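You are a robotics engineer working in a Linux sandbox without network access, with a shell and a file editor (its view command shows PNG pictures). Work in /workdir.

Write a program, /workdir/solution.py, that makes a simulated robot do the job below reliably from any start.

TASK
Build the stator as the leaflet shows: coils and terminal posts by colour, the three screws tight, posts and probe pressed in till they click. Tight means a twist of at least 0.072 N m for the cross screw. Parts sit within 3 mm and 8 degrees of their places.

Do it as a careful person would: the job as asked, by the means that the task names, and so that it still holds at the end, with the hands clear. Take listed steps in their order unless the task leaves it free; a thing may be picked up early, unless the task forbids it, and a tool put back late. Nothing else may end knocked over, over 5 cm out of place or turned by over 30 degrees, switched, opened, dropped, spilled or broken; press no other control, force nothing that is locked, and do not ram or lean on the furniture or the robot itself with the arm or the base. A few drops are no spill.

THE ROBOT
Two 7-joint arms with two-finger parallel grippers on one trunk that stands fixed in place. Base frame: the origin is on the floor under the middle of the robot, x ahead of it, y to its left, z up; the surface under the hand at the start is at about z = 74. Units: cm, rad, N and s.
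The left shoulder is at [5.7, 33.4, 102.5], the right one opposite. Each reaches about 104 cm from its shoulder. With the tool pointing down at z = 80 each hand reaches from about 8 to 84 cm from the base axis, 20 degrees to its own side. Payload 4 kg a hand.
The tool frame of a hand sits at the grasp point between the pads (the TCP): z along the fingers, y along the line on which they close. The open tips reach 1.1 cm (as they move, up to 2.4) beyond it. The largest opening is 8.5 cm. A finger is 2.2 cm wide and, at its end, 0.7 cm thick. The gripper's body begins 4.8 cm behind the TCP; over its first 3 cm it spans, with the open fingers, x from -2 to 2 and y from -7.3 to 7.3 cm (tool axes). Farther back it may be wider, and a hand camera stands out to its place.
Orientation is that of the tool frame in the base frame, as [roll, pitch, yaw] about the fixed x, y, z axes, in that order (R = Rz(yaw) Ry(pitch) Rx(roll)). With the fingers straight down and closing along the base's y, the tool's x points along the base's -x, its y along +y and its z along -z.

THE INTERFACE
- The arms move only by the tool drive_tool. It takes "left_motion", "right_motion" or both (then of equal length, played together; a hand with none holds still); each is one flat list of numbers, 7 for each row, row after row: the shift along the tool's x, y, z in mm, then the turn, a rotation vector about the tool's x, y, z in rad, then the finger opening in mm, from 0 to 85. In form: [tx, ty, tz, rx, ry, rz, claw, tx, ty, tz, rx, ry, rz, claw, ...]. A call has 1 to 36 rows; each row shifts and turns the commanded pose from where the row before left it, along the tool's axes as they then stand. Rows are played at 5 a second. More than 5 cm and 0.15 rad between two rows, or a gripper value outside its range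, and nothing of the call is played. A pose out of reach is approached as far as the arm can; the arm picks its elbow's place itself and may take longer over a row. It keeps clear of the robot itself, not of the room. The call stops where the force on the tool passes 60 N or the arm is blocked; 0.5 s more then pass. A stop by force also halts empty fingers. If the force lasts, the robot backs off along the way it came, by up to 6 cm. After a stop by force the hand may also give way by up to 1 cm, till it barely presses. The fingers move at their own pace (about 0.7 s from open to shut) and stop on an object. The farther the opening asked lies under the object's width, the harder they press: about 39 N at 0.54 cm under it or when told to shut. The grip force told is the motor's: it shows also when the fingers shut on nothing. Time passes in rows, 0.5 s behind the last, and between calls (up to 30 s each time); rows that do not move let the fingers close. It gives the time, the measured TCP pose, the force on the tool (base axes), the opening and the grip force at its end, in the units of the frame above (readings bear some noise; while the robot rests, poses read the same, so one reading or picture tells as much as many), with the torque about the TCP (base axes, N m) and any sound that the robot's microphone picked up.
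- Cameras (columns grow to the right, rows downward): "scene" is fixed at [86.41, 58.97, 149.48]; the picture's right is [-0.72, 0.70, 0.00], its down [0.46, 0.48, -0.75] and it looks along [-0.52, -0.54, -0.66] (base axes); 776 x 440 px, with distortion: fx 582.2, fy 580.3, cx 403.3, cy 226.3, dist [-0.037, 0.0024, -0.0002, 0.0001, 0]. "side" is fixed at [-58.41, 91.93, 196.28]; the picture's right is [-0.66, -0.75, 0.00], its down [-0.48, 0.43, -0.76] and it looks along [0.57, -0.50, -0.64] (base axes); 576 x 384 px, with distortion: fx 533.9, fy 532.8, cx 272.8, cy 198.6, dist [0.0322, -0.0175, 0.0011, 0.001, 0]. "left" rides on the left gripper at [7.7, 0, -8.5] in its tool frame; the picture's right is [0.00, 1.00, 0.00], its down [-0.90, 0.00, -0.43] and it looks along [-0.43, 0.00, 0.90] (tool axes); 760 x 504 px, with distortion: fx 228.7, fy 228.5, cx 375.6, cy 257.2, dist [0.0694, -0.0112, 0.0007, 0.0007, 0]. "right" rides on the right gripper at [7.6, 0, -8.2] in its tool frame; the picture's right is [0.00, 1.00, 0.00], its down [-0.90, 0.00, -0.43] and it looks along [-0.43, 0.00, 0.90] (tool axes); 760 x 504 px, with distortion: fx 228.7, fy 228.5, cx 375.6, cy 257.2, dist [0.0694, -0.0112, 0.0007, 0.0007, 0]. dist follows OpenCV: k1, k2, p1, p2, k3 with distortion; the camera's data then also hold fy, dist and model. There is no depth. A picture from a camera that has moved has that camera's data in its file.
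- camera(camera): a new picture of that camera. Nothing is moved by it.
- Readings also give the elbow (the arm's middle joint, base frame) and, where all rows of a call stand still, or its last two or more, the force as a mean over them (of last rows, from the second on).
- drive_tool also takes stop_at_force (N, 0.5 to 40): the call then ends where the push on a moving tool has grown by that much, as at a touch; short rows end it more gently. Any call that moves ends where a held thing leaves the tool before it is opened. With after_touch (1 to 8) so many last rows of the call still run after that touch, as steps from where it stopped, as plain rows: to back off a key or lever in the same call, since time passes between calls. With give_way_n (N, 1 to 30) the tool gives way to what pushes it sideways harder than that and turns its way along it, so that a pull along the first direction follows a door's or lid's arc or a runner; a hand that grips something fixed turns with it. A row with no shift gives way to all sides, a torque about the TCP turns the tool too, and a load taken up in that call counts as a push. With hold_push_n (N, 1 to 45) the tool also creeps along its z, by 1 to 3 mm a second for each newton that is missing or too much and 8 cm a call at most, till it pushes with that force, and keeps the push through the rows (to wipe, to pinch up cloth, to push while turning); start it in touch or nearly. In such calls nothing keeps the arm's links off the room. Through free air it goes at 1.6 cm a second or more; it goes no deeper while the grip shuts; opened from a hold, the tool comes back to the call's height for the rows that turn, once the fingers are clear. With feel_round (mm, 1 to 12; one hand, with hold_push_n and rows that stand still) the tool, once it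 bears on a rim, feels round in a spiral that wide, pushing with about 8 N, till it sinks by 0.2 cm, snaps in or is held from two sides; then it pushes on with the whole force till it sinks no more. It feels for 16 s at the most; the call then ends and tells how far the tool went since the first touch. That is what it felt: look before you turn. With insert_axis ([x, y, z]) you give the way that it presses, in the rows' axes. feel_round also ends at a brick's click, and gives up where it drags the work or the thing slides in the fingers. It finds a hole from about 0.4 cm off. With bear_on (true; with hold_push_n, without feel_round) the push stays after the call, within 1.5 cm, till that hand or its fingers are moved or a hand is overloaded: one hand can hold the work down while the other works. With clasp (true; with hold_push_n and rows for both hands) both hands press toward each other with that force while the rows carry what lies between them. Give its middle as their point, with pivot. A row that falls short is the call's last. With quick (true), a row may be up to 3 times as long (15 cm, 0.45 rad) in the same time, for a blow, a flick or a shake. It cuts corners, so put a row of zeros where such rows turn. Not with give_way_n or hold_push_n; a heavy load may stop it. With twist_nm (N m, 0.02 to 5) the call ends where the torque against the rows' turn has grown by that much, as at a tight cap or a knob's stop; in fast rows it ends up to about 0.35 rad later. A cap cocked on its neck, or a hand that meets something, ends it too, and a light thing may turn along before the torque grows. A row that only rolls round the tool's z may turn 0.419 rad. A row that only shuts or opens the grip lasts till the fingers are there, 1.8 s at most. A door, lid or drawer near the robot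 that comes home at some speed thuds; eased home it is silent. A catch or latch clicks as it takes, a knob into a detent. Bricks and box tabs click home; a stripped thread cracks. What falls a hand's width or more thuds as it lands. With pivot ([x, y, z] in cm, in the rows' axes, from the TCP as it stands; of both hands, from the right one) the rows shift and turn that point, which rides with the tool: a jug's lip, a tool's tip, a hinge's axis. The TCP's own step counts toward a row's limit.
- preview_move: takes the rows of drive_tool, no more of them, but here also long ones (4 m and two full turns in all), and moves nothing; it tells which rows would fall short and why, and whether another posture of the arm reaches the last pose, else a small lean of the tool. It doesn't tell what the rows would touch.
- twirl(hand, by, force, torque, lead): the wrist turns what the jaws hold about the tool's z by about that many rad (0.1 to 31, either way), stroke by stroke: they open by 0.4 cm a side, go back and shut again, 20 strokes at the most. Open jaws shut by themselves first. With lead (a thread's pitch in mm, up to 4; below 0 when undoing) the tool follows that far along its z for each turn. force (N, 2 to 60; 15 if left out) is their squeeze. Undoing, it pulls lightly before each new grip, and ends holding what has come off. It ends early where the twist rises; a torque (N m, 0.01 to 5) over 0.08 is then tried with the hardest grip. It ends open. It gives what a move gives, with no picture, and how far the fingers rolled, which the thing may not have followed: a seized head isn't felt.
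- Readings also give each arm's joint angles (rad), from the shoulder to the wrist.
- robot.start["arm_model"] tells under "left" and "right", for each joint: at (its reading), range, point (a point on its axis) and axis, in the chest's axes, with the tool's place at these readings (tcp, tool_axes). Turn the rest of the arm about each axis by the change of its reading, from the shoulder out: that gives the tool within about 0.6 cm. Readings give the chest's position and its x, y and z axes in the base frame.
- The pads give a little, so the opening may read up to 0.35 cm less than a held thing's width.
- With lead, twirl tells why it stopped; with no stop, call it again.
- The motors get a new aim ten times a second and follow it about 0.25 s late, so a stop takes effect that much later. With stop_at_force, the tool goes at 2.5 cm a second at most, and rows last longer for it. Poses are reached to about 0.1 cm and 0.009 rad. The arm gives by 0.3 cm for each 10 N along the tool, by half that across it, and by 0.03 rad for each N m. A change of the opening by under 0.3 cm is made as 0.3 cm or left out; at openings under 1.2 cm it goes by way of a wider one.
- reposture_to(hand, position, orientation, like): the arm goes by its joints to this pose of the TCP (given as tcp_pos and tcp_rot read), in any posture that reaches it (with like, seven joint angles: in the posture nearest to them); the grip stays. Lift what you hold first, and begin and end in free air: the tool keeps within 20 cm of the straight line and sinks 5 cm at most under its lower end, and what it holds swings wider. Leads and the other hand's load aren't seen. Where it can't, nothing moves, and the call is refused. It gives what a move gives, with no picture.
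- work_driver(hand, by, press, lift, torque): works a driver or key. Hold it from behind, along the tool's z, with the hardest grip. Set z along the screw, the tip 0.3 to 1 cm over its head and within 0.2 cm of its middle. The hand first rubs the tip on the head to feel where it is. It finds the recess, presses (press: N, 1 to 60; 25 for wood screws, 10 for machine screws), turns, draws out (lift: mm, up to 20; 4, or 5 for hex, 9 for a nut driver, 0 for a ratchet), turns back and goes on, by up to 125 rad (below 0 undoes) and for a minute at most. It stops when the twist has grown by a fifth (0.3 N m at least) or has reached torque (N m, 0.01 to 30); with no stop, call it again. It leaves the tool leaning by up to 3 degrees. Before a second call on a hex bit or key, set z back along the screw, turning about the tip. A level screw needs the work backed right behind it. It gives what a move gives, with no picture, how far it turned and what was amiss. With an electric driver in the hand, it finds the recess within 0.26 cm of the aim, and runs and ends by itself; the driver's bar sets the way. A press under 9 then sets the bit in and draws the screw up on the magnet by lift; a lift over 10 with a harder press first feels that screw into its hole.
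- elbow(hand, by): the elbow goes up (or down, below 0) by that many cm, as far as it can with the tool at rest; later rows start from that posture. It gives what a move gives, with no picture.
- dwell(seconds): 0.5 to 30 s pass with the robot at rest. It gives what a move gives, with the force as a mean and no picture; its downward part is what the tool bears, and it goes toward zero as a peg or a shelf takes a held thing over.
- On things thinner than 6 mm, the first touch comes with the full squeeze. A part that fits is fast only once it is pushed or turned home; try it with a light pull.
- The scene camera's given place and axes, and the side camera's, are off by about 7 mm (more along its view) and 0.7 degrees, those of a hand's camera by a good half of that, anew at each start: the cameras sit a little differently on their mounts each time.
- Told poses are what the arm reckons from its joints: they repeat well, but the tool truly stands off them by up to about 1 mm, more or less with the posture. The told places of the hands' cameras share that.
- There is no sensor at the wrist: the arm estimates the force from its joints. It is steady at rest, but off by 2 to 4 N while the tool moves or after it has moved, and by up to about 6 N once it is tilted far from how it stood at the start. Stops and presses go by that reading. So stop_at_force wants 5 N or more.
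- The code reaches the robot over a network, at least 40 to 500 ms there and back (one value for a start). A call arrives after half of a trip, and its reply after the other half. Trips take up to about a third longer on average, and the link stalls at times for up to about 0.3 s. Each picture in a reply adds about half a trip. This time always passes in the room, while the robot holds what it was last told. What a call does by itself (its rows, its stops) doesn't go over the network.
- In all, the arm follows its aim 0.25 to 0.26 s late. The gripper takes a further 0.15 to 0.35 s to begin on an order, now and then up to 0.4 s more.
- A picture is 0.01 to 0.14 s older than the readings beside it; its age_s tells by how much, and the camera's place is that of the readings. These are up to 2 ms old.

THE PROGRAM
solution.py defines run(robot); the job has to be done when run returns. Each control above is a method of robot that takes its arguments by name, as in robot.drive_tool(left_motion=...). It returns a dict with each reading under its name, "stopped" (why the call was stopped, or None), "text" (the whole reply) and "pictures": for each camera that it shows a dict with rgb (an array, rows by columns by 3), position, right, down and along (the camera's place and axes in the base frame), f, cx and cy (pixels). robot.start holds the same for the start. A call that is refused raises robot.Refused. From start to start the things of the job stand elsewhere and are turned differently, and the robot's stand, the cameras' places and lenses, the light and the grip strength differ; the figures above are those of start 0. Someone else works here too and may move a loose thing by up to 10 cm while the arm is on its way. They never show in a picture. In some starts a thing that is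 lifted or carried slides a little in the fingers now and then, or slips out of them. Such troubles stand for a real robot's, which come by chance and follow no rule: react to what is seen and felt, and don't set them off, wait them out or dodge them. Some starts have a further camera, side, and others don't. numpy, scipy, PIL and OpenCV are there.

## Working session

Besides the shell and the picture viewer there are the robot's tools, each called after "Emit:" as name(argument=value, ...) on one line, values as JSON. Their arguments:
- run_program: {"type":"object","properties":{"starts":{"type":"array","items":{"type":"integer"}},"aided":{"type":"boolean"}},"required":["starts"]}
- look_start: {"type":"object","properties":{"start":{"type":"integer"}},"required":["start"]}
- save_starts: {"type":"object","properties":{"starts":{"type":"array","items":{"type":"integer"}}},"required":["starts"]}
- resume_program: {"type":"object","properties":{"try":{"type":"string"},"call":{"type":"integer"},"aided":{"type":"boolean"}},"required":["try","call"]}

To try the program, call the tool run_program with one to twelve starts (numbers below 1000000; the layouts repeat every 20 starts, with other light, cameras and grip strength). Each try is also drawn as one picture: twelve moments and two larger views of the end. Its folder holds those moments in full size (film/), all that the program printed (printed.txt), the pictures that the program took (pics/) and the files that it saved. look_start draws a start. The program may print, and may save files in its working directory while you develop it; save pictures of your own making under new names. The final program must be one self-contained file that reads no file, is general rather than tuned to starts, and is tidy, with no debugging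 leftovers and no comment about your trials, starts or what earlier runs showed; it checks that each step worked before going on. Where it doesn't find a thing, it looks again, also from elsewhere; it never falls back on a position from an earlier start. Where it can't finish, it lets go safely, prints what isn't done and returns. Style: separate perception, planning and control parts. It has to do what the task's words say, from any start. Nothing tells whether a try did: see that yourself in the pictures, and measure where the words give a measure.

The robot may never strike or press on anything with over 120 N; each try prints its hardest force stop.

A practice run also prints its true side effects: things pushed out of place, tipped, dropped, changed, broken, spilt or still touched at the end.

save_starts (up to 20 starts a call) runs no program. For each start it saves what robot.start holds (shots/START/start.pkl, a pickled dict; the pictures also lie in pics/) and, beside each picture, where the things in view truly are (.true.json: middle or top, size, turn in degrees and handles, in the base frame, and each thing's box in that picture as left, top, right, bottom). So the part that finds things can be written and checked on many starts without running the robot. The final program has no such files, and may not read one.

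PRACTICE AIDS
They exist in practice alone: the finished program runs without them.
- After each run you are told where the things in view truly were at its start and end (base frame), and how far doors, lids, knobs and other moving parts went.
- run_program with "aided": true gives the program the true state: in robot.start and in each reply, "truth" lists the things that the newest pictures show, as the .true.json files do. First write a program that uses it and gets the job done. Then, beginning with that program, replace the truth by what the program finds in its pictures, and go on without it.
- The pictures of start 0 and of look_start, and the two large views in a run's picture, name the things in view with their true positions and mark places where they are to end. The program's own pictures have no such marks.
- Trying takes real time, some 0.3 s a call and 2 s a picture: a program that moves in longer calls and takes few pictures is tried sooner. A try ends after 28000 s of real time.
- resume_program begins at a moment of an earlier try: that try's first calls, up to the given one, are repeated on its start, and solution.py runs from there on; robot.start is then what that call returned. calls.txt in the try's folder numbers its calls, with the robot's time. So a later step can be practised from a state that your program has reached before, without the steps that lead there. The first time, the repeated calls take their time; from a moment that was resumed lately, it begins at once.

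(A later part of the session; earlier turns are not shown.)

```bash
cd /workdir; cat src/10_common.py src/30_planning.py
```

```text
"""Builds the stator of the leaflet: six coils, the ring, three screws, three posts and the probe.

Units are cm, rad, N and s. Poses are 4 x 4 matrices, in the base frame unless said otherwise.
The file has five parts: geometry, perception, planning, control and the job.
"""
import contextlib
import copy
import heapq
import itertools
import re
import warnings
from collections import Counter
from dataclasses import dataclass, replace
from functools import partial

import cv2
import numpy as np
from scipy.spatial.transform import Rotation

# ======================================================================================
# Geometry: poses, and the shapes of the hand and the parts
# ======================================================================================

UP = np.array([0.0, 0.0, 1.0])
DOWN = np.diag([-1.0, 1.0, -1.0])
rad = np.radians


def frame(axes=np.eye(3), origin=(0, 0, 0)):
    pose = np.eye(4)
    pose[:3, :3] = axes
    pose[:3, 3] = origin
    return pose


def shift(x=0.0, y=0.0, z=0.0):
    return frame(origin=(x, y, z))


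def turn(x=0.0, y=0.0, z=0.0):
    return frame(cv2.Rodrigues(np.array([x, y, z], float))[0])


def step(six):
    """The pose of a shift and a rotation vector."""
    return shift(*six[:3]) @ turn(*six[3:])


def upright(x, y, z, yaw=0.0):
    return shift(x, y, z) @ turn(z=yaw)


def raised(pose, height):
    return shift(z=height) @ pose


def about(pivot, motion):
    """A motion carried out around a point."""
    return shift(*pivot) @ motion @ shift(*-np.asarray(pivot))


def leaned(pose, pivot, toward, angle):
    """The pose tipped about a pivot, so that what is above the pivot comes nearer to a point."""
    return about(pivot, turn(*(angle * unit(np.cross(UP, toward - pivot))))) @ pose


def along(axis, origin, hint=UP):
    """A frame with its z along the axis and its x as near to the hint as can be."""
    z = unit(axis)
    if abs(z @ unit(hint)) > 0.999:
        hint = np.roll(hint, 1)
    y = unit(np.cross(z, hint))
    return frame(np.c_[np.cross(y, z), y, z], origin)


def inverse(pose):
    return frame(pose[:3, :3].T, -pose[:3, :3].T @ pose[:3, 3])


def apply(pose, points):
    return np.asarray(points, float) @ pose[:3, :3].T + pose[:3, 3]


def unit(vectors):
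    vectors = np.asarray(vectors, float)
    return vectors / np.maximum(np.linalg.norm(vectors, axis=-1, keepdims=True), 1e-9)


def polar(radius, angle, z=0.0):
    return np.stack(np.broadcast_arrays(radius * np.cos(angle), radius * np.sin(angle), z), -1)


def wrap(angle):
    return (angle + np.pi) % (2 * np.pi) - np.pi


def yaw_of(pose):
    return np.arctan2(pose[1, 0], pose[0, 0])


def distance(a, b):
    """Level distance between points."""
    return np.linalg.norm(np.asarray(a, float)[..., :2] - np.asarray(b, float)[..., :2], axis=-1)


def angle_between(a, b):
    return np.arccos(np.clip(unit(a) @ unit(b), -1, 1))


def rotation_between(a, b):
    """The rotation vector from pose a to pose b, in the axes of a."""
    return Rotation.from_matrix(a[:3, :3].T @ b[:3, :3]).as_rotvec()


def apart(a, b):
    """Distance and angle between two poses."""
    return np.linalg.norm(a[:3, 3] - b[:3, 3]), np.linalg.norm(rotation_between(a, b))


def between(a, b, count):
    """Evenly spaced poses after a, up to b."""
    rotation = rotation_between(a, b)
    return [shift(*(t * (b[:3, 3] - a[:3, 3]))) @ a @ turn(*(t * rotation))
            for t in np.arange(1, count + 1) / count]


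def solid(outline, low, high):
    """The planes (normal, offset) of an upright prism over a convex anticlockwise outline."""
    outline = np.asarray(outline, float)[:, :2]
    sides = np.roll(outline, -1, 0) - outline
    normals = unit(np.c_[sides[:, 1], -sides[:, 0], np.zeros(len(sides))])
    return np.c_[np.r_[normals, [-UP, UP]], np.r_[(normals[:, :2] * outline).sum(1), -low, high]]


def box(low, high):
    return solid([high[:2], (low[0], high[1]), low[:2], (high[0], low[1])], low[2], high[2])


def drum(centre, radius, low, high):
    return solid(centre + polar(1.02 * radius, np.arange(12) * np.pi / 6), low, high)


def placed(pose, solids):
    turned = [planes[:, :3] @ pose[:3, :3].T for planes in solids]
    return [np.c_[normals, planes[:, 3] + normals @ pose[:3, 3]] for normals, planes in zip(turned, solids)]


def room_from(solids, points):
    """About how far each point lies outside the nearest solid."""
    room = np.full(np.shape(points)[:-1], np.inf)
    for planes in solids:
        room = np.minimum(room, (points @ planes[:, :3].T - planes[:, 3]).max(-1))
    return room


def crosses(solids, eye, points, slack=0.0):
    """Which lines from the eye to the points pass through a solid."""
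    ways = np.asarray(points, float) - eye
    crossed = np.zeros(ways.shape[:-1], bool)
    for planes in solids:
        rates = ways @ planes[:, :3].T
        times = (planes[:, 3] + slack - planes[:, :3] @ eye) / np.where(np.abs(rates) < 1e-9, 1e-9, rates)
        entering = rates <= -1e-9
        crossed |= np.where(entering, times, 0).max(-1) < np.where(entering, 1, times).min(-1).clip(max=1)
    return crossed


PAD_HALF_WIDTH, PAD_THICKNESS, PAD_LENGTH, WIDEST = 1.1, 0.72, 3.75, 8.5


def fingertip(gap):
    """How far the tips reach beyond the TCP at an opening."""
    return 2.42 + 0.869 * (np.sqrt(5.715 ** 2 - (gap / 2 - 0.364) ** 2) - 5.703)


# The housing's frame lies on the bench under the stator's axis, with the probe's pillar on x.
# Seated coils share that axis; the seated ring shares the frame, lifted onto the pillars.
PLATE_HALF, PLATE_TOP, RIM_TOP, PILLAR_TOP = 7.3, 1.2, 3.86, 6.5
POCKETS = {"red": rad([0, 180]), "yellow": rad([60, 240]), "blue": rad([120, 300])}
EARS, EAR_CIRCLE = rad([35, 145, 270]), 6.1
SOCKETS = {"blue": rad(90), "red": rad(210), "yellow": rad(330)}
SOCKET_CIRCLE, SOCKET_TOP = 4.4, 1.87
PROBE_HOLE = np.array([6.3, 0.0, 5.45])
RING_INNER, RING_OUTER, RING_TOP = 3.51, 5.21, 0.8
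COIL_INNER, COIL_OUTER, COIL_TOP, PIN_CIRCLE, PIN_TOP = 2.04, 4.63, 5.17, 4.3, 6.2
COIL_MIDDLE = np.array([3.3, 0.0, 3.0])
COIL_WIDTH, COIL_GRIP, COIL_SEAT = 2.77, 3.4, 1.3
RACK_LENGTH, RACK_WIDTH, RACK_TOP, RACK_FLOOR = 24.7, 3.4, 1.3, 0.4
RACK_HOLES = np.array([(3.6 * k, 0, RACK_TOP) for k in range(-3, 4)])
LEAFLET_WIDTH, LEAFLET_FOOT, LEAFLET_TOP = 42.0, np.array([-9.6, 0, 0]), np.array([5.4, 0, 26.5])
BENCH, BENCH_COLOUR = 74.0, (0.81, 1.0, 0.86)


@dataclass(frozen=True)
class Peg:
    """A turned part. Its frame has the origin at the tip and z towards the head.

    A section is (from, to, radius, material). Waist is where a hand grips it crosswise, and neck is
    how far the fingertips reach down when a hand takes it by the head. It lies tilted by lean.
    """
    name: str
    sections: tuple
    waist: float
    neck: float
    lean: float = 0.0

    @property
    def length(self):
        return self.sections[-1][1]

    @property
    def radius(self):
        return max(section[2] for section in self.sections)

    @property
    def shoulder(self):
        return self.sections[0][1]

    @property
    def middle(self):
        return np.array([0.0, 0.0, self.length / 2])

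    def width(self, first, last):
        """The greatest diameter between two heights."""
        return 2 * max(radius for low, high, radius, _ in self.sections if low < last and high > first)


SCREW = Peg("screw", ((0, 1.6, 0.21, "steel"), (1.6, 2.0, 0.43, "steel")), -0.08, 1.5, rad(9))
PROBE = Peg("probe", ((0, 2.4, 0.28, "steel"), (2.4, 3.0, 0.7, "steel"), (3.0, 5.4, 0.62, "green")), 1.05, 4.4)
POSTS = {colour: Peg(colour + " post", ((0, 0.9, 0.25, "brass"), (0.9, 2.5, 0.7, colour),
                                        (2.5, 2.75, 0.45, "brass"), (2.75, 3.4, 0.25, "brass")), -0.33, 1.35)
         for colour in SOCKETS}
DRIVER = Peg("screwdriver", ((0, 1.7, 0.27, "dark"), (1.7, 10.2, 0.27, "steel"), (10.2, 12.7, 1.28, "yellow"),
                             (12.7, 18.85, 1.58, "dark"), (18.85, 20.4, 1.64, "yellow")), 13.0, 15.3)


class Setback(Exception):
    """A step didn't work; it may be tried again."""


class Refusal(Setback):
    """The robot wouldn't make a move."""


class Missing(Setback):
    """A thing isn't anywhere to be seen."""


class Lost(Setback):
    """A thing has got away, from where it was last."""

    def __init__(self, thing):
        super().__init__(f"the {thing.kind.name} has got away")
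        self.thing = thing


# ======================================================================================
# Planning: what the arms can reach, what is in their way, and how to get there
# ======================================================================================

class Kinematics:
    """One arm's model. All methods work on many postures at once."""

    def __init__(self, model, chest):
        self.zero = np.array(model["at"])
        self.low, self.high = np.array(model["range"]).T + np.array([[0.1], [-0.1]])
        self.low[5] = 0.15
        self.points = apply(chest, model["point"])
        self.axes = unit(np.array(model["axis"]) @ chest[:3, :3].T)
        tool_axes = Rotation.from_matrix(np.array(model["tool_axes"]).T).as_matrix()
        self.tool = chest @ frame(tool_axes, model["tcp"])
        self.shoulder = self.points[1]
        self.column = np.array([[*(self.shoulder - depth * UP), 5.5] for depth in (0, 8, 16, 24)])

    def forward(self, joints):
        """The joints' places and axes, and the tool's pose."""
        angles = np.atleast_2d(joints) - self.zero
        moved = np.tile(np.eye(4), (len(angles), 1, 1))
        points, axes = [], []
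        for angle, point, axis in zip(angles.T, self.points, self.axes):
            points.append(moved[:, :3, :3] @ point + moved[:, :3, 3])
            axes.append(moved[:, :3, :3] @ axis)
            cross = np.cross(np.eye(3), axis)
            link = np.tile(np.eye(4), (len(angles), 1, 1))
            link[:, :3, :3] += (np.sin(angle)[:, None, None] * cross
                                + (1 - np.cos(angle))[:, None, None] * (cross @ cross))
            link[:, :3, 3] = point - link[:, :3, :3] @ point
            moved = moved @ link
        return np.stack(points, 1), np.stack(axes, 1), moved @ self.tool

    def solve(self, poses, seeds, rounds=30):
        """Postures near the seeds that reach the poses, and which of them do."""
        joints = np.clip(np.atleast_2d(seeds), self.low, self.high)
        poses = np.broadcast_to(poses, (len(joints), 4, 4))
        for count in range(rounds + 1):
            points, axes, tools = self.forward(joints)
            twist = Rotation.from_matrix(poses[:, :3, :3] @ tools[:, :3, :3].transpose(0, 2, 1))
            error = np.c_[(poses[:, :3, 3] - tools[:, :3, 3]) / 30, twist.as_rotvec()]
            if count == rounds:
                return joints, np.linalg.norm(error, axis=1) < 0.002
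            columns = np.concatenate([np.cross(axes, tools[:, None, :3, 3] - points) / 30, axes], 2)
            jacobian = columns.transpose(0, 2, 1)
            damping = 1e-4 + 0.05 * (error ** 2).sum(1)
            pseudo = columns @ np.linalg.inv(jacobian @ columns + damping[:, None, None] * np.eye(6))
            ease = -0.3 * self.strain(joints)[1] * (count < rounds - 8)
            change = ease + (pseudo @ (error - (jacobian @ ease[..., None])[..., 0])[..., None])[..., 0]
            change /= np.maximum(1, np.abs(change).max(1, keepdims=True) / 0.5)
            joints = np.clip(joints + change, self.low, self.high)

    def carry(self, places, seeds):
        """Postures that bring the tool to places with the wrist left as in the seeds, and which do."""
        joints, moving = np.array(seeds), [0, 1, 3]
        for _ in range(12):
            points, axes, tools = self.forward(joints)
            error = places - tools[:, :3, 3]
            columns = np.cross(axes, tools[:, None, :3, 3] - points)[:, moving]
            system = columns @ columns.transpose(0, 2, 1) + 30 * np.eye(3)
            joints[:, moving] += np.clip(np.linalg.solve(system, columns @ error[..., None])[..., 0], -0.3, 0.3)
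            joints = np.clip(joints, self.low, self.high)
        return joints, np.linalg.norm(error, axis=1) < 4

    def strain(self, joints):
        """How far the elbow is swung out and joints crowd their limits; also the gradient."""
        over = np.maximum(joints - self.high + 0.35, 0) - np.maximum(self.low + 0.35 - joints, 0)
        swing = joints * [0, 0, 1, 0, 0, 0, 0]
        return (2 * over ** 2 + 0.25 * swing ** 2).sum(-1), 4 * over + 0.5 * swing

    def seeds(self, pose):
        """Elbow-up postures that face the pose, with the wrist turned various ways."""
        wrist = apply(pose, [0, 0, -31]) - self.points[0]
        heading = np.clip(np.arctan2(wrist[1], wrist[0]) * np.sign(self.axes[0, 2]), -2, 2)
        rolls = (0,) if pose[2, 2] < -0.8 else (-1.7, 1.7)
        return np.array([[heading, 0.7, 0, 1.5, roll, 1.1, spin] for roll in rolls for spin in (-2, 0, 2)])

    def links(self, joints):
        """Balls (x, y, z, radius) along the upper arm and forearm."""
        points = self.forward(joints)[0]
        centres = np.stack([points[:, a] + t * (points[:, b] - points[:, a])
                            for a, b in ((1, 3), (3, 5)) for t in np.linspace(0.2, 1, 5)], 1)
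        return np.concatenate([centres, np.full(centres.shape[:2] + (1,), 5.5)], 2)


def hand_balls(gap):
    """Balls (x, y, z, radius) that cover the hand and wrist, in the tool frame."""
    tip, half, skin = fingertip(gap), gap / 2, PAD_THICKNESS / 2
    finger = [(x, half + skin, tip - z, skin)
              for x in np.linspace(-1, 1, 4) * (PAD_HALF_WIDTH - skin) for z in (skin, 1.0, 1.7, 2.4)]
    finger += [(0, half + 0.8, tip - 3.9, 1.3), (0, half + 1.5, tip - 5.4, 1.7),
               (0, 3.3 + gap / 4, -5.5, 2.0), (0, 4.0 + gap / 7, -8.0, 2.0), (0, 1.6, -7.0, 2.3),
               (7.8, 1.2, -9.0, 2.6)]
    wrist = [(0, 0, z, 4.8) for z in (-12, -16, -20, -25, -30)] + [(6, 0, -17, 3.5), (4.5, 0, -10.5, 2.4)]
    return np.r_[finger, np.array(finger) * [1, -1, 1, 1], wrist]


def place_balls(poses, balls):
    poses = np.reshape(poses, (-1, 4, 4))
    centres = balls[:, :3] @ poses[:, :3, :3].transpose(0, 2, 1) + poses[:, None, :3, 3]
    return np.concatenate([centres, np.broadcast_to(balls[:, 3:], centres.shape[:2] + (1,))], 2)


class Surroundings:
    """What an arm has to keep clear of: the bench, convex solids and the other arm's balls."""

    def __init__(self, bench, solids, balls):
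        self.bench, self.solids, self.balls = bench, solids, balls

    def with_balls(self, balls):
        return Surroundings(self.bench, self.solids, np.r_[self.balls, balls])

    def clearance(self, balls):
        """The least room that each set of balls has."""
        centres, radii = balls[..., :3], balls[..., 3]
        room = room_from(self.solids, centres)
        if len(self.balls):
            squares = ((centres ** 2).sum(-1)[..., None] - 2 * centres @ self.balls[:, :3].T
                       + (self.balls[:, :3] ** 2).sum(-1))
            room = np.minimum(room, (np.sqrt(np.maximum(squares, 0)) - self.balls[:, 3]).min(-1))
        above = centres[..., 2] - self.bench + np.where(radii < 0.5, 1.0, 0.0)
        return (np.minimum(room, above) - radii).min(-1)


class Planner:
    """Finds postures and routes for one arm, as it stands, in given surroundings."""

    def __init__(self, kinematics, joints, surroundings):
        self.kinematics, self.joints, self.surroundings = kinematics, joints, surroundings

    def hand_room(self, poses, gap):
        return self.surroundings.clearance(place_balls(poses, hand_balls(gap)))

    def postures(self, poses):
        """The easiest posture for each pose and its cost, which is infinite out of reach."""
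        arm = self.kinematics
        best, costs = np.tile(self.joints, (len(poses), 1)), np.full(len(poses), np.inf)
        near = [k for k, pose in enumerate(poses)
                if np.linalg.norm(apply(pose, [0, 0, -31]) - arm.shoulder) < 74.5]
        if not near:
            return best, costs
        seeds = [np.r_[arm.seeds(poses[k]), [self.joints]] for k in near]
        owners = np.repeat(near, [len(group) for group in seeds])
        joints, reached = arm.solve(np.array(poses)[owners], np.concatenate(seeds))
        reached &= (self.surroundings.clearance(arm.links(joints)) > 1) & (np.abs(joints[:, 2]) < 1.6)
        cost = arm.strain(joints)[0] + 0.04 * np.abs(joints - self.joints).sum(1)
        for owner, posture, value in zip(owners[reached], joints[reached], cost[reached]):
            if value < costs[owner]:
                best[owner], costs[owner] = posture, value
        return best, costs

    def stroke_costs(self, strokes):
        """Postures and costs for strokes: lists of poses, passed in line from the first on."""
        if not len(strokes):
            return np.zeros((0, 7)), np.zeros(0)
        strokes = np.array(strokes)
        postures, costs = self.postures(strokes[:, 0])
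        alive = np.flatnonzero(np.isfinite(costs))
        joints = postures[alive]
        for poses in strokes[alive, 1:].transpose(1, 0, 2, 3) if len(alive) else ():
            joints, reached = self.kinematics.solve(poses, joints, 14)
            costs[alive] += np.where(reached, self.kinematics.strain(joints)[0], np.inf)
        return postures, costs

    def descents(self, tools, gaps, height):
        """Postures at a height above tool poses, and what it costs to go down from there."""
        room = np.array([self.hand_room(tool, gap)[0] for tool, gap in zip(tools, gaps)])
        postures, costs = np.tile(self.joints, (len(tools), 1)), np.full(len(tools), np.inf)
        free = np.flatnonzero(room > 0.03)
        postures[free], costs[free] = self.stroke_costs([[raised(tools[k], height), tools[k]] for k in free])
        return postures, costs + 0.8 * ramp(room, 1.2, 0)

    def way_is_clear(self, joints, tools, balls, margin):
        """Whether a way keeps its margin, or at least as much room as there is at its ends."""
        room = self.surroundings.clearance(np.concatenate(
            [place_balls(tools, balls), self.kinematics.links(joints)], 1))
        gone = [np.linalg.norm(tools[:, :3, 3] - end[:3, 3], axis=1) for end in tools[[0, -1]]]
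        wanted = np.minimum(room[0] + 0.2 * gone[0], room[-1] + 0.2 * gone[1]) - 0.2
        return bool((room >= np.minimum(margin, wanted)).all())

    def hop_is_clear(self, first, last, balls, margin):
        """Whether the arm may go by its joints from one posture to another."""
        count = int(8 + 12 * np.abs(last - first).max())
        joints = np.linspace(first, last, count)
        tools = self.kinematics.forward(joints)[2]
        path = tools[:, :3, 3]
        return (np.linalg.norm(path - np.linspace(path[0], path[-1], count), axis=1).max() < 16
                and path[:, 2].min() > path[[0, -1], 2].min() - 3.5
                and self.way_is_clear(joints, tools, balls, margin))

    def glide_end(self, first, last, balls, margin=1.5):
        """The posture in which a straight move of the tool ends, or None if it can't be made."""
        length, angle = apart(first, last)
        tools, joints = [first] + between(first, last, int(max(length / 2.5, angle / 0.15)) + 1), [self.joints]
        for tool in tools[1:]:
            posture, reached = self.kinematics.solve(tool, joints[-1], 8)
            if not reached[0]:
                return None
            joints.append(posture[0])
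        return joints[-1] if self.way_is_clear(np.array(joints), np.array(tools), balls, margin) else None

    def waypoints(self, goal, balls, margin):
        """Free postures between the present one and the goal, higher up or to the side."""
        arm = self.kinematics
        ends = arm.forward([self.joints, goal])[2][:, :3, 3]
        outward = np.array([0, np.sign(arm.shoulder[1]), 0])
        places, seeds = [], []
        for t in np.linspace(0, 1, 7):
            place = ends[0] + t * (ends[1] - ends[0])
            back = unit((arm.shoulder - place) * [1, 1, 0])
            for lift, draw, side in ((6, 0, 0), (13, 0, 0), (8, 8, 0), (10, 0, 16), (22, 0, 0), (22, 14, 0),
                                     (22, -12, 0)):
                places.append(place + lift * UP + draw * back + side * outward)
                seeds.append(self.joints + t * (goal - self.joints))
        stops, reached = arm.carry(np.array(places), seeds)
        stops = stops[reached & (stops[:, 5] > 0.65)]
        return stops[self.surroundings.clearance(place_balls(arm.forward(stops)[2], balls)) > margin]

    def route(self, goal, balls, barred=(), margin=2.5):
        """Postures that lead to the goal posture by clear hops, or None."""
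        nodes = np.r_[[self.joints, goal], self.waypoints(goal, balls, margin)]
        queue, done = [(0.0, (0,))], set()
        while queue:
            cost, path = heapq.heappop(queue)
            node = path[-1]
            if node in done:
                continue
            if len(path) > 1:
                hop = nodes[path[-2]], nodes[node]
                if any(np.allclose(hop, bar, atol=0.1) for bar in barred):
                    continue
                if not self.hop_is_clear(*hop, balls, margin):
                    continue
            if node == 1:
                return nodes[list(path[1:])]
            done.add(node)
            for other in set(range(1, len(nodes))) - done:
                heapq.heappush(queue, (cost + hop_time(nodes[node], nodes[other]), path + (other,)))
        return None


def hop_time(first, last):
    return 1.1 + 2.8 * np.abs(last - first).max()
```

```bash
cd /workdir; cat src/32_tasks.py
```

```text
HOVER, BACK_OFF = 8.0, 5.0


@dataclass
class Grasp:
    """The tool's pose in a part's frame once shut on it, the part's width there, and the opening before.

    A low grasp has its fingertips so near the bench that they first feel for it.
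    """
    tool: np.ndarray
    width: float
    opening: float
    cost: float = 0.0
    low: bool = False


def radial_grasps(angle, inner, outer, tips, leans=(0,)):
    """Grasps from above across a curved part, between two radii."""
    width = outer - inner
    return [Grasp(turn(z=angle) @ upright(inner + width / 2, 0, tips, yaw) @ turn(y=lean) @ frame(DOWN)
                  @ shift(z=-fingertip(width)), width, width + 1.1, 8 * abs(lean))
            for yaw in (-np.pi / 2, np.pi / 2) for lean in leans]


COIL_GRASPS = radial_grasps(0, COIL_OUTER - COIL_WIDTH, COIL_OUTER, COIL_GRIP, rad([0, -9, 9]))
RING_GRASPS = [grasp for angle in rad([0, 68, 112, 180, 235, 305])
               for grasp in radial_grasps(angle, np.sqrt(RING_INNER ** 2 - PAD_HALF_WIDTH ** 2), RING_OUTER, 0.15)]


def low_grasps(thing, place, yaw, held, width, opening, shoulder, leans):
    """Grasps of a lying peg with the fingertips down at the bench; the hand leans for more reach.

    Place and yaw are the pads' on the bench, from the peg's tip. The pads must reach past the held heights on it.
    """
    ground = thing.pose @ inverse(thing.kind.rest)
    centre = apply(ground, [place[0] - thing.kind.peg.length / 2, place[1], 0])
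    held = apply(thing.pose, np.outer(held, UP))
    corners = [(x * PAD_HALF_WIDTH, y * (opening / 2 + PAD_THICKNESS), fingertip(width))
               for x in (-1, 1) for y in (-1, 1)]
    grasps = []
    for flip, lean in itertools.product((0, np.pi), leans):
        tool = upright(*centre, yaw_of(ground) + yaw + flip) @ frame(DOWN) @ shift(z=-fingertip(width))
        tool = leaned(tool, centre + thing.kind.peg.radius * UP, shoulder, lean)
        tool = raised(tool, centre[2] + 0.08 - apply(tool, corners)[:, 2].min())
        depth = fingertip(width) - apply(inverse(tool), held)[:, 2].max()
        if depth > 0.15:
            grasps.append(Grasp(inverse(thing.pose) @ tool, width, opening, 4 * lean + ramp(depth, 0.4, 0), True))
    return grasps


def cross_grasps(thing, station, play, shoulder, leans):
    """Grasps across a lying peg, with the pads' middle at a height on it."""
    peg = thing.kind.peg
    low, high, radius, _ = max((section for section in peg.sections
                                if section[0] < station + 0.8 and section[1] > station - 0.8), key=lambda s: s[2])
    if peg.width(station - PAD_HALF_WIDTH - 0.2, station + PAD_HALF_WIDTH + 0.2) > 2 * radius + 0.2:
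        return []
    held = np.clip(station + 0.7 * (peg is SCREW), low, high)
    return low_grasps(thing, (station, 0), 0, [held], 2 * radius, 2 * radius + play, shoulder, leans)


def waist_grasps(thing, shoulder):
    """Grasps of a lying peg that leave its head free for the other hand."""
    peg = thing.kind.peg
    return cross_grasps(thing, peg.waist, 1.1, shoulder, (0,) if peg is SCREW else rad([0, 7]))


def head_grasp(peg, lean):
    """The grasp from beyond a peg's head. A leaning hand holds it nearer the pads' lower corner."""
    width = peg.width(peg.neck, peg.length)
    tool = shift(z=peg.neck) @ turn(y=lean) @ frame(DOWN) @ shift(np.clip(2 * lean, -0.5, 0.5), 0, -fingertip(width))
    return Grasp(tool, width, width + 1.3, 8 * abs(lean))


def spun(grasp, count=12):
    """A grasp of a peg, from all sides."""
    return [replace(grasp, tool=turn(z=yaw) @ grasp.tool) for yaw in np.arange(count) * 2 * np.pi / count]


def any_grasps(thing, shoulder):
    """All the ways to take a thing up as it lies or stands."""
    peg, leans = thing.kind.peg, rad([0, 6, 12, 19, 27])
    if not peg:
        return RING_GRASPS if thing.kind is RING else COIL_GRASPS
    if thing.stands:
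        return [grasp for lean in rad([0, -10, 10, -20, 20]) for grasp in spun(head_grasp(peg, lean))]
    if peg is DRIVER:
        return cross_grasps(thing, peg.waist, 1.1, shoulder, leans)
    grasps = [grasp for station in np.arange(-0.3, peg.length + 0.5, 0.45)
              for grasp in cross_grasps(thing, station, 0.8, shoulder, leans)]
    for side in (0, -0.4, 0.4, -0.75, 0.75):
        grasps += [replace(grasp, cost=grasp.cost + 0.5 + abs(side)) for grasp in low_grasps(
            thing, (peg.length / 2, side), np.pi / 2, [0, peg.length], peg.length, peg.length + 0.8, shoulder, leans)]
    return grasps


def resting(kind, by_head):
    """How a thing is best left on the bench, with its middle over the origin and the bench at height zero.

    A peg that is held by its head is left aslant on its tip, to lie down.
    """
    pose = shift(z=0.1) @ turn(y=0.3) if by_head else kind.rest
    return shift(*apply(pose, kind.middle) * [-1, -1, 0]) @ pose


@dataclass
class Transfer:
    """A way for an arm to take a thing up, with the posture above it; then perhaps a goal and its posture."""
    cost: float
    arm: object
    thing: Thing
    grasp: Grasp
    first: np.ndarray
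    goal: int = None
    last: np.ndarray = None


def plan_picks(arm, planner, thing, grasps):
    """The ways for an arm to take a thing up, best first."""
    postures, costs = planner.descents([thing.pose @ grasp.tool for grasp in grasps],
                                       [grasp.opening for grasp in grasps], HOVER)
    return sorted((Transfer(cost + grasp.cost, arm, thing, grasp, posture)
                   for grasp, posture, cost in zip(grasps, postures, costs) if np.isfinite(cost)),
                  key=lambda pick: pick.cost)


def plan_placing(picks, planner, goals):
    """The best of the picks that can be brought to one of some goals, or None."""
    pairs = list(itertools.product(picks, range(len(goals))))
    postures, costs = planner.descents([goals[k] @ pick.grasp.tool for pick, k in pairs],
                                       [pick.grasp.width + 0.5 for pick, _ in pairs], HOVER)
    return cheapest(replace(pick, cost=pick.cost + cost + 0.04 * np.abs(posture - pick.first).sum(), goal=k,
                            last=posture) for (pick, k), posture, cost in zip(pairs, postures, costs))


def cheapest(plans):
    return min((plan for plan in plans if plan and np.isfinite(plan.cost)), key=lambda plan: plan.cost, default=None)


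@dataclass
class Stance:
    """A pose of the tool, and the posture in which the arm comes to it or above it."""
    cost: float
    arm: object
    tool: np.ndarray
    posture: np.ndarray


def plan_stance(arm, planner, tools, gap, height, costs=0.0):
    """The best of some poses for the tool to come down to from a height."""
    postures, more = planner.descents(tools, [gap] * len(tools), height)
    best = np.argmin(more + costs)
    return Stance((more + costs)[best], arm, tools[best], postures[best])


def plan_poke(arm, planner, point, tip, gap, height):
    """The best way to bring a tip, given in the tool frame, down on a point, leaning as little as can be."""
    for lean in rad(np.arange(0, 17, 2)):
        tools = [leaned(upright(*point, yaw) @ frame(DOWN) @ shift(*-tip), point, planner.kinematics.shoulder, lean)
                 for yaw in np.arange(12) * np.pi / 6]
        stance = plan_stance(arm, planner, tools, gap, height, 30 * lean)
        if np.isfinite(stance.cost):
            break
    return stance


def viewpoints(arm, planner, target, depth):
    """For each of twelve yaws, the best stance to look down on a point from."""
    leans = np.array([0, 0.25, 0.5])
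    poses = [leaned(upright(*target, yaw) @ frame(DOWN) @ shift(-4, 0, -depth), target, planner.kinematics.shoulder,
                    lean) for yaw in np.arange(12) * np.pi / 6 for lean in leans]
    postures, costs = planner.postures(poses)
    costs = np.where(planner.hand_room(poses, 4.0) > 2.5, costs, np.inf).reshape(12, -1) + 2 * leans
    return [Stance(costs.flat[k], arm, poses[k], postures[k]) for k in np.arange(12) * len(leans) + costs.argmin(1)]


def views_all_round(stances, roll):
    """Up to three of twelve viewpoints whose yaws differ widely, in the order of least turning from a roll."""
    triples = [[stance for stance in (stances[(first + k * apart_by) % 12] for k in range(3))
                if np.isfinite(stance.cost)] for first in range(12) for apart_by in (3, 4)]

    def cost(triple):
        rolls = [stance.posture[6] for stance in triple]
        return sum(stance.cost - 3 for stance in triple) + 0.05 * (max(rolls, default=0) - min(rolls, default=0))

    return sorted(min(triples, key=cost), key=lambda stance: -stance.posture[6] * np.sign(roll))


@dataclass
class Meeting:
    """Where a peg stands upright between a level hand at its waist and a hand at its head."""
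    pose: np.ndarray
    waist: Grasp
    level: Stance
    head: Grasp
    above: Stance


def plan_meeting(giver, level, taker, above, kind, waist, head, spots):
    """Plans a handover over one of some (x, y, z, cost), given both arms with their planners and grasps."""
    facing = turn(z=-np.arctan2(waist.tool[1, 2], waist.tool[0, 2]))
    height = (facing @ waist.tool)[2, 3]
    poses = np.array([upright(x, y, z - height, heading) for x, y, z, _ in spots
                      for heading in np.arange(16) * np.pi / 8])
    tools, extra = poses @ facing @ waist.tool, np.repeat(np.array(spots)[:, 3], 16)
    roomy = np.flatnonzero((level.hand_room(tools, waist.opening) > 2.5)
                           & (level.surroundings.clearance(place_balls(poses, kind.balls)) > 2.5))
    postures, costs = level.stroke_costs([[tools[k], tools[k] @ shift(z=-BACK_OFF)] for k in roomy])
    costs += extra[roomy] + 0.6 * ramp(postures[:, 5], 0.9, 0.3)
    for index in np.argsort(costs)[:np.isfinite(costs).sum()][:24]:
        pose, stance = poses[roomy[index]], Stance(costs[index], giver, tools[roomy[index]], postures[index])
        balls = np.r_[level.kinematics.links(stance.posture)[0], place_balls(stance.tool, hand_balls(waist.width))[0]]
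        beside = Planner(above.kinematics, above.joints, above.surroundings.with_balls(balls))
        heads = [pose @ turn(z=side * np.pi / 2) @ head.tool for side in (-1, 1)]
        other = plan_stance(taker, beside, heads, head.opening, HOVER)
        if np.isfinite(other.cost):
            return Meeting(pose @ facing, waist, stance, head, other)
    return None
```

```bash
cd /workdir; cat src/40_control.py src/42_lookout.py
```

```text
# ======================================================================================
# Control: the arms' moves
# ======================================================================================

class Rig:
    """The robot's two arms, kept up to date with every reply."""

    def __init__(self, robot):
        self.robot, self.clicks = robot, 0
        chest = frame(np.array(robot.start["chest axes"]).T, robot.start["chest position"])
        self.left, self.right = (Arm(self, name, Kinematics(robot.start["arm_model"][name], chest))
                                 for name in ("left", "right"))
        self.arms = (self.left, self.right)
        for arm in self.arms:
            arm.note(robot.start)
            arm.claw = min(arm.gap, WIDEST)

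    def call(self, control, **arguments):
        """Uses a control, counts the clicks that are heard, and notices a load that is gone."""
        try:
            reply = getattr(self.robot, control)(**arguments)
        except self.robot.Refused as refusal:
            raise Refusal(str(refusal)) from refusal
        self.clicks += bool(re.search(r"heard:.*(snap|click)", reply["text"]))
        for arm in self.arms:
            arm.note(reply)
        for arm in self.arms:
            slipped = f"({arm.name} hand): the held thing left" in (reply["stopped"] or "")
            if arm.load and (slipped or arm.gap < arm.claw + 0.2):
                thing, arm.load = arm.held, None
                raise Lost(thing)
        return reply


class Arm:
    def __init__(self, rig, name, kinematics):
        self.rig, self.name, self.kinematics, self.mount = rig, name, kinematics, Mount()
        self.pose = self.joints = self.force = self.gap = self.claw = None
        self.load = None

    @property
    def other(self):
        return self.rig.right if self is self.rig.left else self.rig.left

    def note(self, reply):
        def reading(key):
            return np.array(reply[f"{self.name}_{key}"], float)

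        if f"{self.name}_tcp_pos" in reply:
            self.pose = frame(Rotation.from_euler("xyz", reading("tcp_rot")).as_matrix(), reading("tcp_pos"))
            self.joints, self.force = reading("joint angles"), reading("ft_force")
            self.gap = float(reading("finger_gap"))

    @property
    def held(self):
        """The load, whose own pose is kept in the tool frame, in the base frame."""
        return Thing(self.load.kind, self.pose @ self.load.pose)

    @property
    def holds_head(self):
        return self.load.kind.peg is not None and self.load.pose[2, 2] < -0.8

    def tool_for(self, pose):
        """The tool's pose that brings the load to a pose."""
        return pose @ inverse(self.load.pose)

    def cover(self):
        """Balls that cover the hand and its load, in the tool frame."""
        loads = [place_balls(self.load.pose, self.load.kind.balls)[0]] if self.load else []
        return np.concatenate([hand_balls(self.gap)] + loads)

    def balls(self):
        return np.r_[self.kinematics.column, self.kinematics.links(self.joints)[0],
                     place_balls(self.pose, self.cover())[0]]

    def look(self):
        picture = self.rig.call("camera", camera=self.name)["pictures"][self.name]
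        view = View(picture, self.pose, self.gap, self.mount)
        return view.behind(placed(self.other.pose, hand_solids(self.other.gap)))

    def drive(self, poses, claw=None, **options):
        """Passes through poses, a row for each. Gives the last reply."""
        if claw is not None:
            self.claw = float(np.clip(claw, 0, WIDEST))
        rows = [[*(10 * (inverse(a) @ b)[:3, 3]), *rotation_between(a, b), 10 * self.claw]
                for a, b in zip([self.pose] + poses, poses)]
        for first in range(0, len(rows), 36):
            motion = [float(value) for row in rows[first:first + 36] for value in row]
            reply = self.rig.call("drive_tool", **{self.name + "_motion": motion}, **options)
            if reply["stopped"]:
                break
        return reply

    def glide(self, goal, pace=3.0, claw=None, **options):
        """Goes in a straight line, by at most pace in a row."""
        length, angle = apart(self.pose, goal)
        return self.drive(between(self.pose, goal, int(max(length / pace, angle / 0.12)) + 1), claw, **options)

    def settle(self, goal, tolerance=0.06):
        """Takes out what is left between the tool's pose and a goal in free air."""
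        for _ in range(2):
            length, angle = apart(self.pose, goal)
            if length < tolerance and angle < 0.012:
                break
            self.glide(goal, 1.0)

    def rise(self, height):
        self.glide(raised(self.pose, height), 2.0)

    def touch(self, tool, first, last):
        """Feels its way down between two heights over a tool pose, and gives the height where that ends."""
        if not self.glide(raised(tool, first), 1.0, stop_at_force=9)["stopped"]:
            self.settle(raised(tool, first))
            self.glide(raised(tool, last), 0.15, stop_at_force=6)
        return self.pose[2, 3] - tool[2, 3]

    def push(self, force, rows, **options):
        """Bears straight down with a force."""
        return self.drive([self.pose] * rows, hold_push_n=force, insert_axis=(-self.pose[2, :3]).tolist(), **options)

    def grip(self, claw):
        """Moves the fingers alone and gives the opening that they come to."""
        self.drive([self.pose] * 2, claw)
        return self.gap

    def close_on(self, width):
        """Grips hard, and tells whether what the fingers found is as wide as expected."""
        return abs(self.grip(width - 0.8) - width) < 0.13 + 0.08 * width

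    def hop(self, joints, goal):
        """Goes by the joints to a planned posture, whose tool pose is the goal."""
        with warnings.catch_warnings():
            warnings.simplefilter("ignore")
            angles = Rotation.from_matrix(goal[:3, :3]).as_euler("xyz")
        return self.rig.call("reposture_to", hand=self.name, position=goal[:3, 3].tolist(),
                             orientation=angles.tolist(), like=joints.tolist())


class Mover:
    """Takes the arms about the bench without touching anything."""

    def __init__(self, rig, scene):
        self.rig, self.scene = rig, scene

    def planner(self, arm, without=None, alone=True):
        """Alone, it plans as if the other arm had made way."""
        balls = arm.other.kinematics.column if alone else arm.other.balls()
        solids = self.scene.solids(without) + self.scene.unseen()
        return Planner(arm.kinematics, arm.joints, Surroundings(self.scene.bench, solids, balls))

    @staticmethod
    def berth(arm):
        return shift(34, 47 * np.sign(arm.kinematics.shoulder[1]), 105) @ frame(DOWN)

    def is_parked(self, arm):
        return np.linalg.norm((arm.pose - self.berth(arm))[:3, 3]) < 6

    def handiest(self, plans):
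        """The best of some plans, or None; it takes time to change arms."""
        return cheapest(replace(plan, cost=plan.cost + 0.3 * (not self.is_parked(plan.arm.other)))
                        for plan in plans if plan)

    def park(self, arm):
        pose = self.berth(arm)
        if not self.is_parked(arm):
            poses = [pose @ turn(z=yaw) for yaw in np.arange(8) * np.pi / 4]
            postures, costs = self.planner(arm).postures(poses)
            self.travel(arm, poses[np.argmin(costs)], postures[np.argmin(costs)])

    def send(self, arm, pose, posture=None):
        """Travels once the other arm has made way."""
        self.park(arm.other)
        self.travel(arm, pose, posture)

    def go_over(self, stance, height):
        if stance is None or not np.isfinite(stance.cost):
            raise Setback("a place is out of reach")
        self.send(stance.arm, raised(stance.tool, height), stance.posture)

    def travel(self, arm, pose, posture=None):
        """Goes to a pose, straight where that is near and clear, else by the joints."""
        barred = []
        for _ in range(8):
            planner = self.planner(arm, alone=False)
            if posture is None:
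                postures, costs = planner.postures([pose])
                if not np.isfinite(costs[0]):
                    break
                posture = postures[0]
            near = apart(arm.pose, pose)[0] < 12 and np.abs(posture - arm.joints).max() < 0.5
            route = planner.route(posture, arm.cover(), barred)
            if (near or route is None) and planner.glide_end(arm.pose, pose, arm.cover()) is not None:
                return self.unhindered(arm.glide(pose))
            if route is None:
                route = planner.route(posture, arm.cover(), barred, 1.0)
            if route is None:
                break
            try:
                for joints, goal in zip(route, [*arm.kinematics.forward(route)[2][:-1], pose]):
                    hop = arm.joints, joints
                    self.unhindered(arm.hop(joints, goal))
                return None
            except Refusal:
                barred.append(hop)
        raise Setback(f"the {arm.name} arm finds no way")

    @staticmethod
    def unhindered(reply):
        if reply["stopped"]:
            raise Setback("a move was stopped: " + reply["stopped"])


SURVEY = ((38, 12), (62, 12), (62, 42), (36, 45))


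class Lookout:
    """Takes the hands' cameras to where things can be seen."""

    def __init__(self, mover):
        self.mover, self.rig, self.scene = mover, mover.rig, mover.scene
        self.hint, self.visits = None, Counter()

    def survey(self):
        """Looks over the bench with both hands' cameras and calibrates them."""
        views = []
        for arm in self.rig.arms:
            arm.glide(raised(arm.pose, max(105 - arm.pose[2, 3], 0)), claw=2.0)
        for arm, side in zip(self.rig.arms, (1, -1)):
            for x, y in SURVEY:
                self.mover.send(arm, shift(x, side * y, 105) @ frame(DOWN))
                views.append(arm.look())
            calibrate_colours(views[-4:])
            calibrate_by_pads(views[-4::2])
        self.scene.things.clear()
        self.scene.find_leaflet(views)
        self.scene.take_in(views, BIG_TO_SMALL)
        housing = self.find(HOUSING)[0]
        for arm in self.rig.arms[::-1]:
            stances = viewpoints(arm, self.mover.planner(arm), housing.middle + 4 * UP, 12)
            views = [self.view_from(stance) for stance in views_all_round(stances, arm.joints[6])]
            housing.pose = calibrate_by_housing(views, housing.pose)
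            note("calibrated", arm.name, arm.mount.error, housing.pose[:3, 3], np.degrees(yaw_of(housing.pose)), len(views))
        self.scene.bench = housing.pose[2, 3]

    def view_from(self, stance):
        self.mover.go_over(stance, 0)
        return stance.arm.look()

    def look_at(self, target, depth, side=None):
        """A view down on a point, from one of three sides or from the handiest."""
        stances = [stance for arm in self.rig.arms
                   for k, stance in enumerate(viewpoints(arm, self.mover.planner(arm), target, depth))
                   if side in (None, k // 4)]
        return self.view_from(self.mover.handiest(stances))

    def search(self, kind, looks, enough):
        """Looks about the bench, beginning near the hint, until there is enough of a kind."""
        spots = grid(np.arange(26, 90, 14), np.arange(-70, 71, 14), self.scene.bench)
        spots = spots[self.scene.on_bench(spots, 6) > 0.3]
        hint = spots.mean(0) if self.hint is None else self.hint
        for _ in range(looks):
            if enough():
                return
            spot = min(spots, key=lambda spot: distance(spot, hint) + 45 * self.visits[tuple(spot)])
            self.visits[tuple(spot)] += 1
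            try:
                view = self.look_at(spot, 18, sum(self.visits.values()) % 3)
            except Setback:
                continue
            self.scene.take_in([view], [other for other in BIG_TO_SMALL if other is kind or self.scene.misses(other)])
            note("searched", kind.name, spot, [(t.middle, round(t.score, 2)) for t in self.scene.loose(kind)])

    def find(self, kind):
        """The things of a kind that lie about; at least one."""
        self.search(kind, 80, lambda: self.scene.loose(kind))
        if not self.scene.loose(kind):
            raise Missing(f"no {kind.name} is to be seen")
        return self.scene.loose(kind)

    def follow(self, thing):
        """Looks for a thing that has got away."""
        self.hint, self.visits = thing.middle, Counter()
        others = self.scene.loose(thing.kind)[:self.scene.wanted(thing.kind) - 1]
        self.scene.things = [other for other in self.scene.things if other.kind is not thing.kind] + others
        self.search(thing.kind, 8, lambda: not self.scene.misses(thing.kind))

    def confirm(self, view, thing):
        """Finds a thing again in a close view, or else notes where it was expected."""
        found = self.scene.check(view, thing)
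        if not found:
            self.hint = thing.middle
        return found

    def review_housing(self):
        """Looks at the housing from above, once more if it has been moved."""
        for depth in (16, 12):
            if not self.scene.check_housing(self.look_at(self.scene.housing.middle + 4 * UP, depth)):
                break

    def check_load(self, arm):
        """Sees how the load sits in the fingers, and gives the view past it."""
        view, kind = arm.look(), arm.load.kind
        play = [0.05, 0.02, 0.04, 0.01, 0.01, 0.01] if kind.peg else [0.12, 0.05, 0.05, 0.01, 0.02, 0.01]
        found = in_fingers([view], kind, view.tool, arm.load.pose, play)
        note("in hand", kind.name, round(found.share, 2), apply(found.pose, kind.middle) - arm.load.middle, rotation_between(arm.load.pose, found.pose) * 57.3)
        if not kind.peg and found.share < 0.35:
            raise Setback(f"the {kind.name} sits badly in the fingers")
        arm.load.pose = found.pose
        note_truth(self.rig, arm.held)
        return view.behind(arm.held.solids)

    def check_housing(self, view):
        old = self.scene.housing.pose
        if self.scene.check_housing(view):
            raise Setback("the housing has been moved")
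        note("housing", (self.scene.housing.pose - old)[:3, 3], self.scene.ring and self.scene.ring.pose[:2, 3])

    def check_seat(self, arm, kind, seat):
        """Looks at a part just let go at its seat. Gives None if it lies there, else the pose that it has."""
        for side in (None, 0, 1, 2):
            try:
                view = arm.look() if side is None else self.look_at(self.scene.housing.middle + 5 * UP, 10, side)
            except Setback:
                continue
            self.scene.check_housing(view.behind(placed(self.scene.housing.pose @ seat, kind.solids)))
            pose = self.scene.housing.pose @ seat
            found = in_seat(view, kind, pose)
            off = inverse(pose) @ found.pose
            note("seated", round(found.share, 2), apply(off, kind.middle) - kind.middle, rotation_between(pose, found.pose) * 57.3)
            note_truth(self.rig, Thing(kind, pose))
            if found.share > 0.5:
                lies = apply(off, kind.middle)[2] - kind.middle[2] < 0.4 and angle_between(off[:3, 2], UP) < 0.05
                return None if lies else found.pose
        raise Lost(Thing(kind, self.scene.housing.pose @ seat))
```

```bash
cd /workdir; cat src/44_handler.py
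```

```text
class Handler:
    """Takes things up, passes them from hand to hand and sets them down."""

    def __init__(self, lookout):
        self.lookout, self.mover, self.rig, self.scene = lookout, lookout.mover, lookout.rig, lookout.scene
        self.homes, self.meeting = {}, None

    def plan_transfer(self, things, goals, into=None):
        """The best way to bring one of some things to one of some goals, by either arm, or None."""
        plans = []
        for arm, thing in itertools.product(self.rig.arms, things):
            picks = plan_picks(arm, self.mover.planner(arm, thing), thing, any_grasps(thing, arm.kinematics.shoulder))
            plans.append(plan_placing(picks[:12], self.mover.planner(arm, into or thing), goals))
        return self.mover.handiest(plans)

    def spare_poses(self, thing, by_head):
        """Poses for a thing on free bench, where both arms reach well and have room."""
        spots = self.scene.free_spots(thing.kind.pattern.size + 2)
        reach = np.max([distance(spots, arm.kinematics.shoulder) for arm in self.rig.arms], 0)
        room = room_from(self.scene.solids(), spots + 4 * UP)
        costs = 3 * ramp(np.abs(reach - 52), 6, 30) + ramp(room, 14, 3) + 0.01 * distance(spots, thing.middle)
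        return [upright(*spot, yaw) @ resting(thing.kind, by_head) for spot in spots[np.argsort(costs)[:12:3]]
                for yaw in np.arange(6) * np.pi / 3]

    def pick(self, plan):
        """Takes a thing up. Gives False, with the hand empty, if it isn't as it was planned to be."""
        arm, thing, grasp = plan.arm, plan.thing, plan.grasp
        planned = thing.pose @ grasp.tool
        arm.grip(grasp.opening)
        self.mover.send(arm, raised(planned, HOVER), plan.first)
        if not self.lookout.confirm(arm.look(), thing):
            note("NOT THERE", thing.kind.name, thing.middle)
            return False
        tool = thing.pose @ grasp.tool
        length, angle = apart(planned, tool)
        note("pick", thing.kind.name, arm.name, thing.middle, round(thing.score, 2), np.round([length, angle, grasp.width, grasp.cost], 2))
        if length > 2 or angle > 0.3 or not plan_picks(arm, self.mover.planner(arm, thing), thing, [grasp]):
            return False
        self.homes.setdefault(thing.kind, thing.pose)
        self.take(arm, thing, grasp)
        self.scene.things.remove(thing)
        arm.rise(HOVER)
        return True

    def take(self, arm, thing, grasp):
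        """Goes down to a thing from above it and grips it."""
        tool = thing.pose @ grasp.tool
        arm.glide(raised(tool, HOVER - 1))
        if grasp.low:
            height = arm.touch(tool, 0.8, -0.7)
        else:
            if not arm.glide(tool, 1.0, stop_at_force=9)["stopped"]:
                arm.settle(tool)
            height = arm.pose[2, 3] - tool[2, 3]
        gripped = height < 0.35 and arm.close_on(grasp.width)
        note("gripped", gripped, round(height, 2), arm.gap, arm.force)
        if not gripped:
            arm.grip(grasp.opening)
            arm.rise(HOVER - height)
            raise Setback(f"the {thing.kind.name} couldn't be gripped")
        offset = (inverse(raised(tool, height * grasp.low)) @ arm.pose)[:3, 3]
        arm.load = Thing(thing.kind, shift(-offset[0], 0, -offset[2]) @ inverse(grasp.tool))

    @staticmethod
    def let_go(arm, play):
        arm.load = None
        arm.grip(arm.gap + play)

    def put_down(self, arm, poses):
        """Sets the load down on the bench in the best of some poses. Tells whether any is in reach."""
        stance = plan_stance(arm, self.mover.planner(arm), [arm.tool_for(pose) for pose in poses], arm.gap + 1, HOVER)
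        if not np.isfinite(stance.cost):
            return False
        self.mover.go_over(stance, HOVER)
        height = arm.touch(stance.tool, 1.2, -0.6)
        note("put down", round(height, 2), arm.held.middle)
        if height > 0.9:
            arm.rise(HOVER - height)
            raise Setback(f"something is in the way of the {arm.load.kind.name}")
        thing, by_head = Thing(arm.load.kind, stance.tool @ arm.load.pose, views=4), arm.holds_head
        self.let_go(arm, 1.1)
        arm.rise(HOVER)
        if by_head:
            self.lookout.follow(thing)
        else:
            self.scene.things.append(thing)
        return True

    def set_aside(self, arm):
        """Lays the load down on free bench."""
        if arm.load.kind is SCREWDRIVER and arm.holds_head:
            arm = self.pass_back(arm)
        if not self.put_down(arm, self.spare_poses(arm.held, arm.holds_head)):
            raise Setback(f"there is no room for the {arm.load.kind.name}")

    def restage(self, things):
        """Moves one of some things to where both hands can get at it."""
        plan = cheapest(self.plan_transfer([thing], self.spare_poses(thing, thing.kind.peg and thing.stands))
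                        for thing in things)
        if not plan:
            self.lookout.confirm(self.lookout.look_at(things[0].middle, 10), things[0])
            raise Setback(f"no hand can get at the {things[0].kind.name}")
        if self.pick(plan):
            self.set_aside(plan.arm)

    def free_hands(self):
        """Draws the hands up out of whatever they were at, and empties them."""
        for arm in self.rig.arms:
            if arm.pose[2, 2] < -0.5 and arm.pose[2, 3] < 103:
                arm.rise(4)
        for arm in self.rig.arms:
            if arm.load:
                self.set_aside(arm)

    def take_by_head(self, kind, holds):
        """Gets a peg into a hand by one of some (arm, head grasp), and gives that arm.

        A lying peg is stood up by the other hand; one that lies awkwardly is first laid elsewhere.
        """
        if not holds:
            raise Setback(f"no hand reaches the place for the {kind.name}")
        bearable = min(head.cost for _, head in holds) + 3
        for _ in range(8):
            things = self.lookout.find(kind)
            options = [(pick, head) for thing in things for arm, head in holds
                       for pick in self.plan_first_grip(thing, arm, head)[:1]]
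            plan, head = min(options, key=lambda option: option[0].cost, default=(None, None))
            if not plan or plan.cost > bearable:
                self.restage(things)
                bearable = np.inf
            elif self.pick(plan):
                return plan.arm if plan.thing.stands else self.pass_on(plan.arm, head)
        raise Setback(f"the {kind.name} couldn't be picked up")

    def plan_first_grip(self, thing, arm, head):
        """The picks by which a peg can come into a head grasp of an arm."""
        if thing.stands:
            return plan_picks(arm, self.mover.planner(arm, thing), thing, spun(head))
        grasps = [replace(grasp, cost=grasp.cost + head.cost)
                  for grasp in waist_grasps(thing, arm.other.kinematics.shoulder)]
        return plan_picks(arm.other, self.mover.planner(arm.other, thing), thing, grasps)

    def meeting_spots(self):
        """Places in the air, with a cost for being high, near the housing or off the bench."""
        spots = np.array([(x, y, self.scene.bench + z) for x in (32, 41, 50) for y in (-22, -11, 0, 11, 22)
                          for z in (11, 16, 21)])
        risk = ramp(distance(spots, self.scene.housing.middle), 20, 10) + ramp(self.scene.on_bench(spots, 9), 0.8, 0.3)
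        return np.c_[spots, 1.5 * risk + 0.04 * (spots[:, 2] - self.scene.bench)]

    def pass_on(self, giver, head):
        """Stands a peg up and lets the other hand take it by the head. Gives that arm."""
        taker, kind = giver.other, giver.load.kind
        waist = Grasp(inverse(giver.load.pose), giver.gap, giver.gap + 1.4)
        meeting = self.meeting = plan_meeting(giver, self.mover.planner(giver), taker, self.mover.planner(taker),
                                              kind, waist, head, self.meeting_spots())
        if not meeting:
            raise Setback("the hands find no place to meet")
        self.mover.go_over(meeting.level, 0)
        taker.grip(head.opening)
        self.mover.travel(taker, raised(meeting.above.tool, HOVER), meeting.above.posture)
        if kind is not SCREWDRIVER:
            self.lookout.check_load(giver)
        self.hand_over(giver, taker, head, giver.held.pose @ inverse(meeting.pose) @ meeting.above.tool)
        return taker

    def pass_back(self, giver):
        """Undoes the last handover. Gives the arm that then holds the peg by its waist."""
        taker, meeting = giver.other, self.meeting
        self.mover.send(giver, giver.tool_for(meeting.pose), meeting.above.posture)
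        giver.settle(giver.tool_for(meeting.pose))
        taker.grip(meeting.waist.opening)
        waiting = meeting.level.tool @ shift(z=-BACK_OFF)
        self.mover.travel(taker, waiting, taker.kinematics.solve(waiting, meeting.level.posture)[0][0])
        self.hand_over(giver, taker, meeting.waist, meeting.level.tool)
        return taker

    def hand_over(self, giver, taker, grasp, tool):
        """The taker, which waits short of a tool pose, goes there and takes the giver's load by a grasp."""
        waiting = taker.pose
        taker.glide(tool @ shift(z=-BACK_OFF), 1.5)
        met = taker.glide(tool, 0.6, stop_at_force=7)["stopped"]
        if not met:
            taker.settle(tool)
        pose = inverse(taker.pose) @ giver.held.pose
        if met or not taker.close_on(grasp.width):
            note("HANDOVER FAILED", met, taker.gap)
            taker.grip(grasp.opening)
            taker.glide(waiting, 1.5)
            raise Setback("the handover failed")
        note("taker gap", taker.gap, taker.force, giver.force)
        pose[1, 3] = 0
        back_off = HOVER if giver.holds_head else BACK_OFF
        taker.load = Thing(giver.load.kind, pose)
        self.let_go(giver, 1.2)
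        giver.glide(giver.pose @ shift(z=-back_off), 1.5)
```

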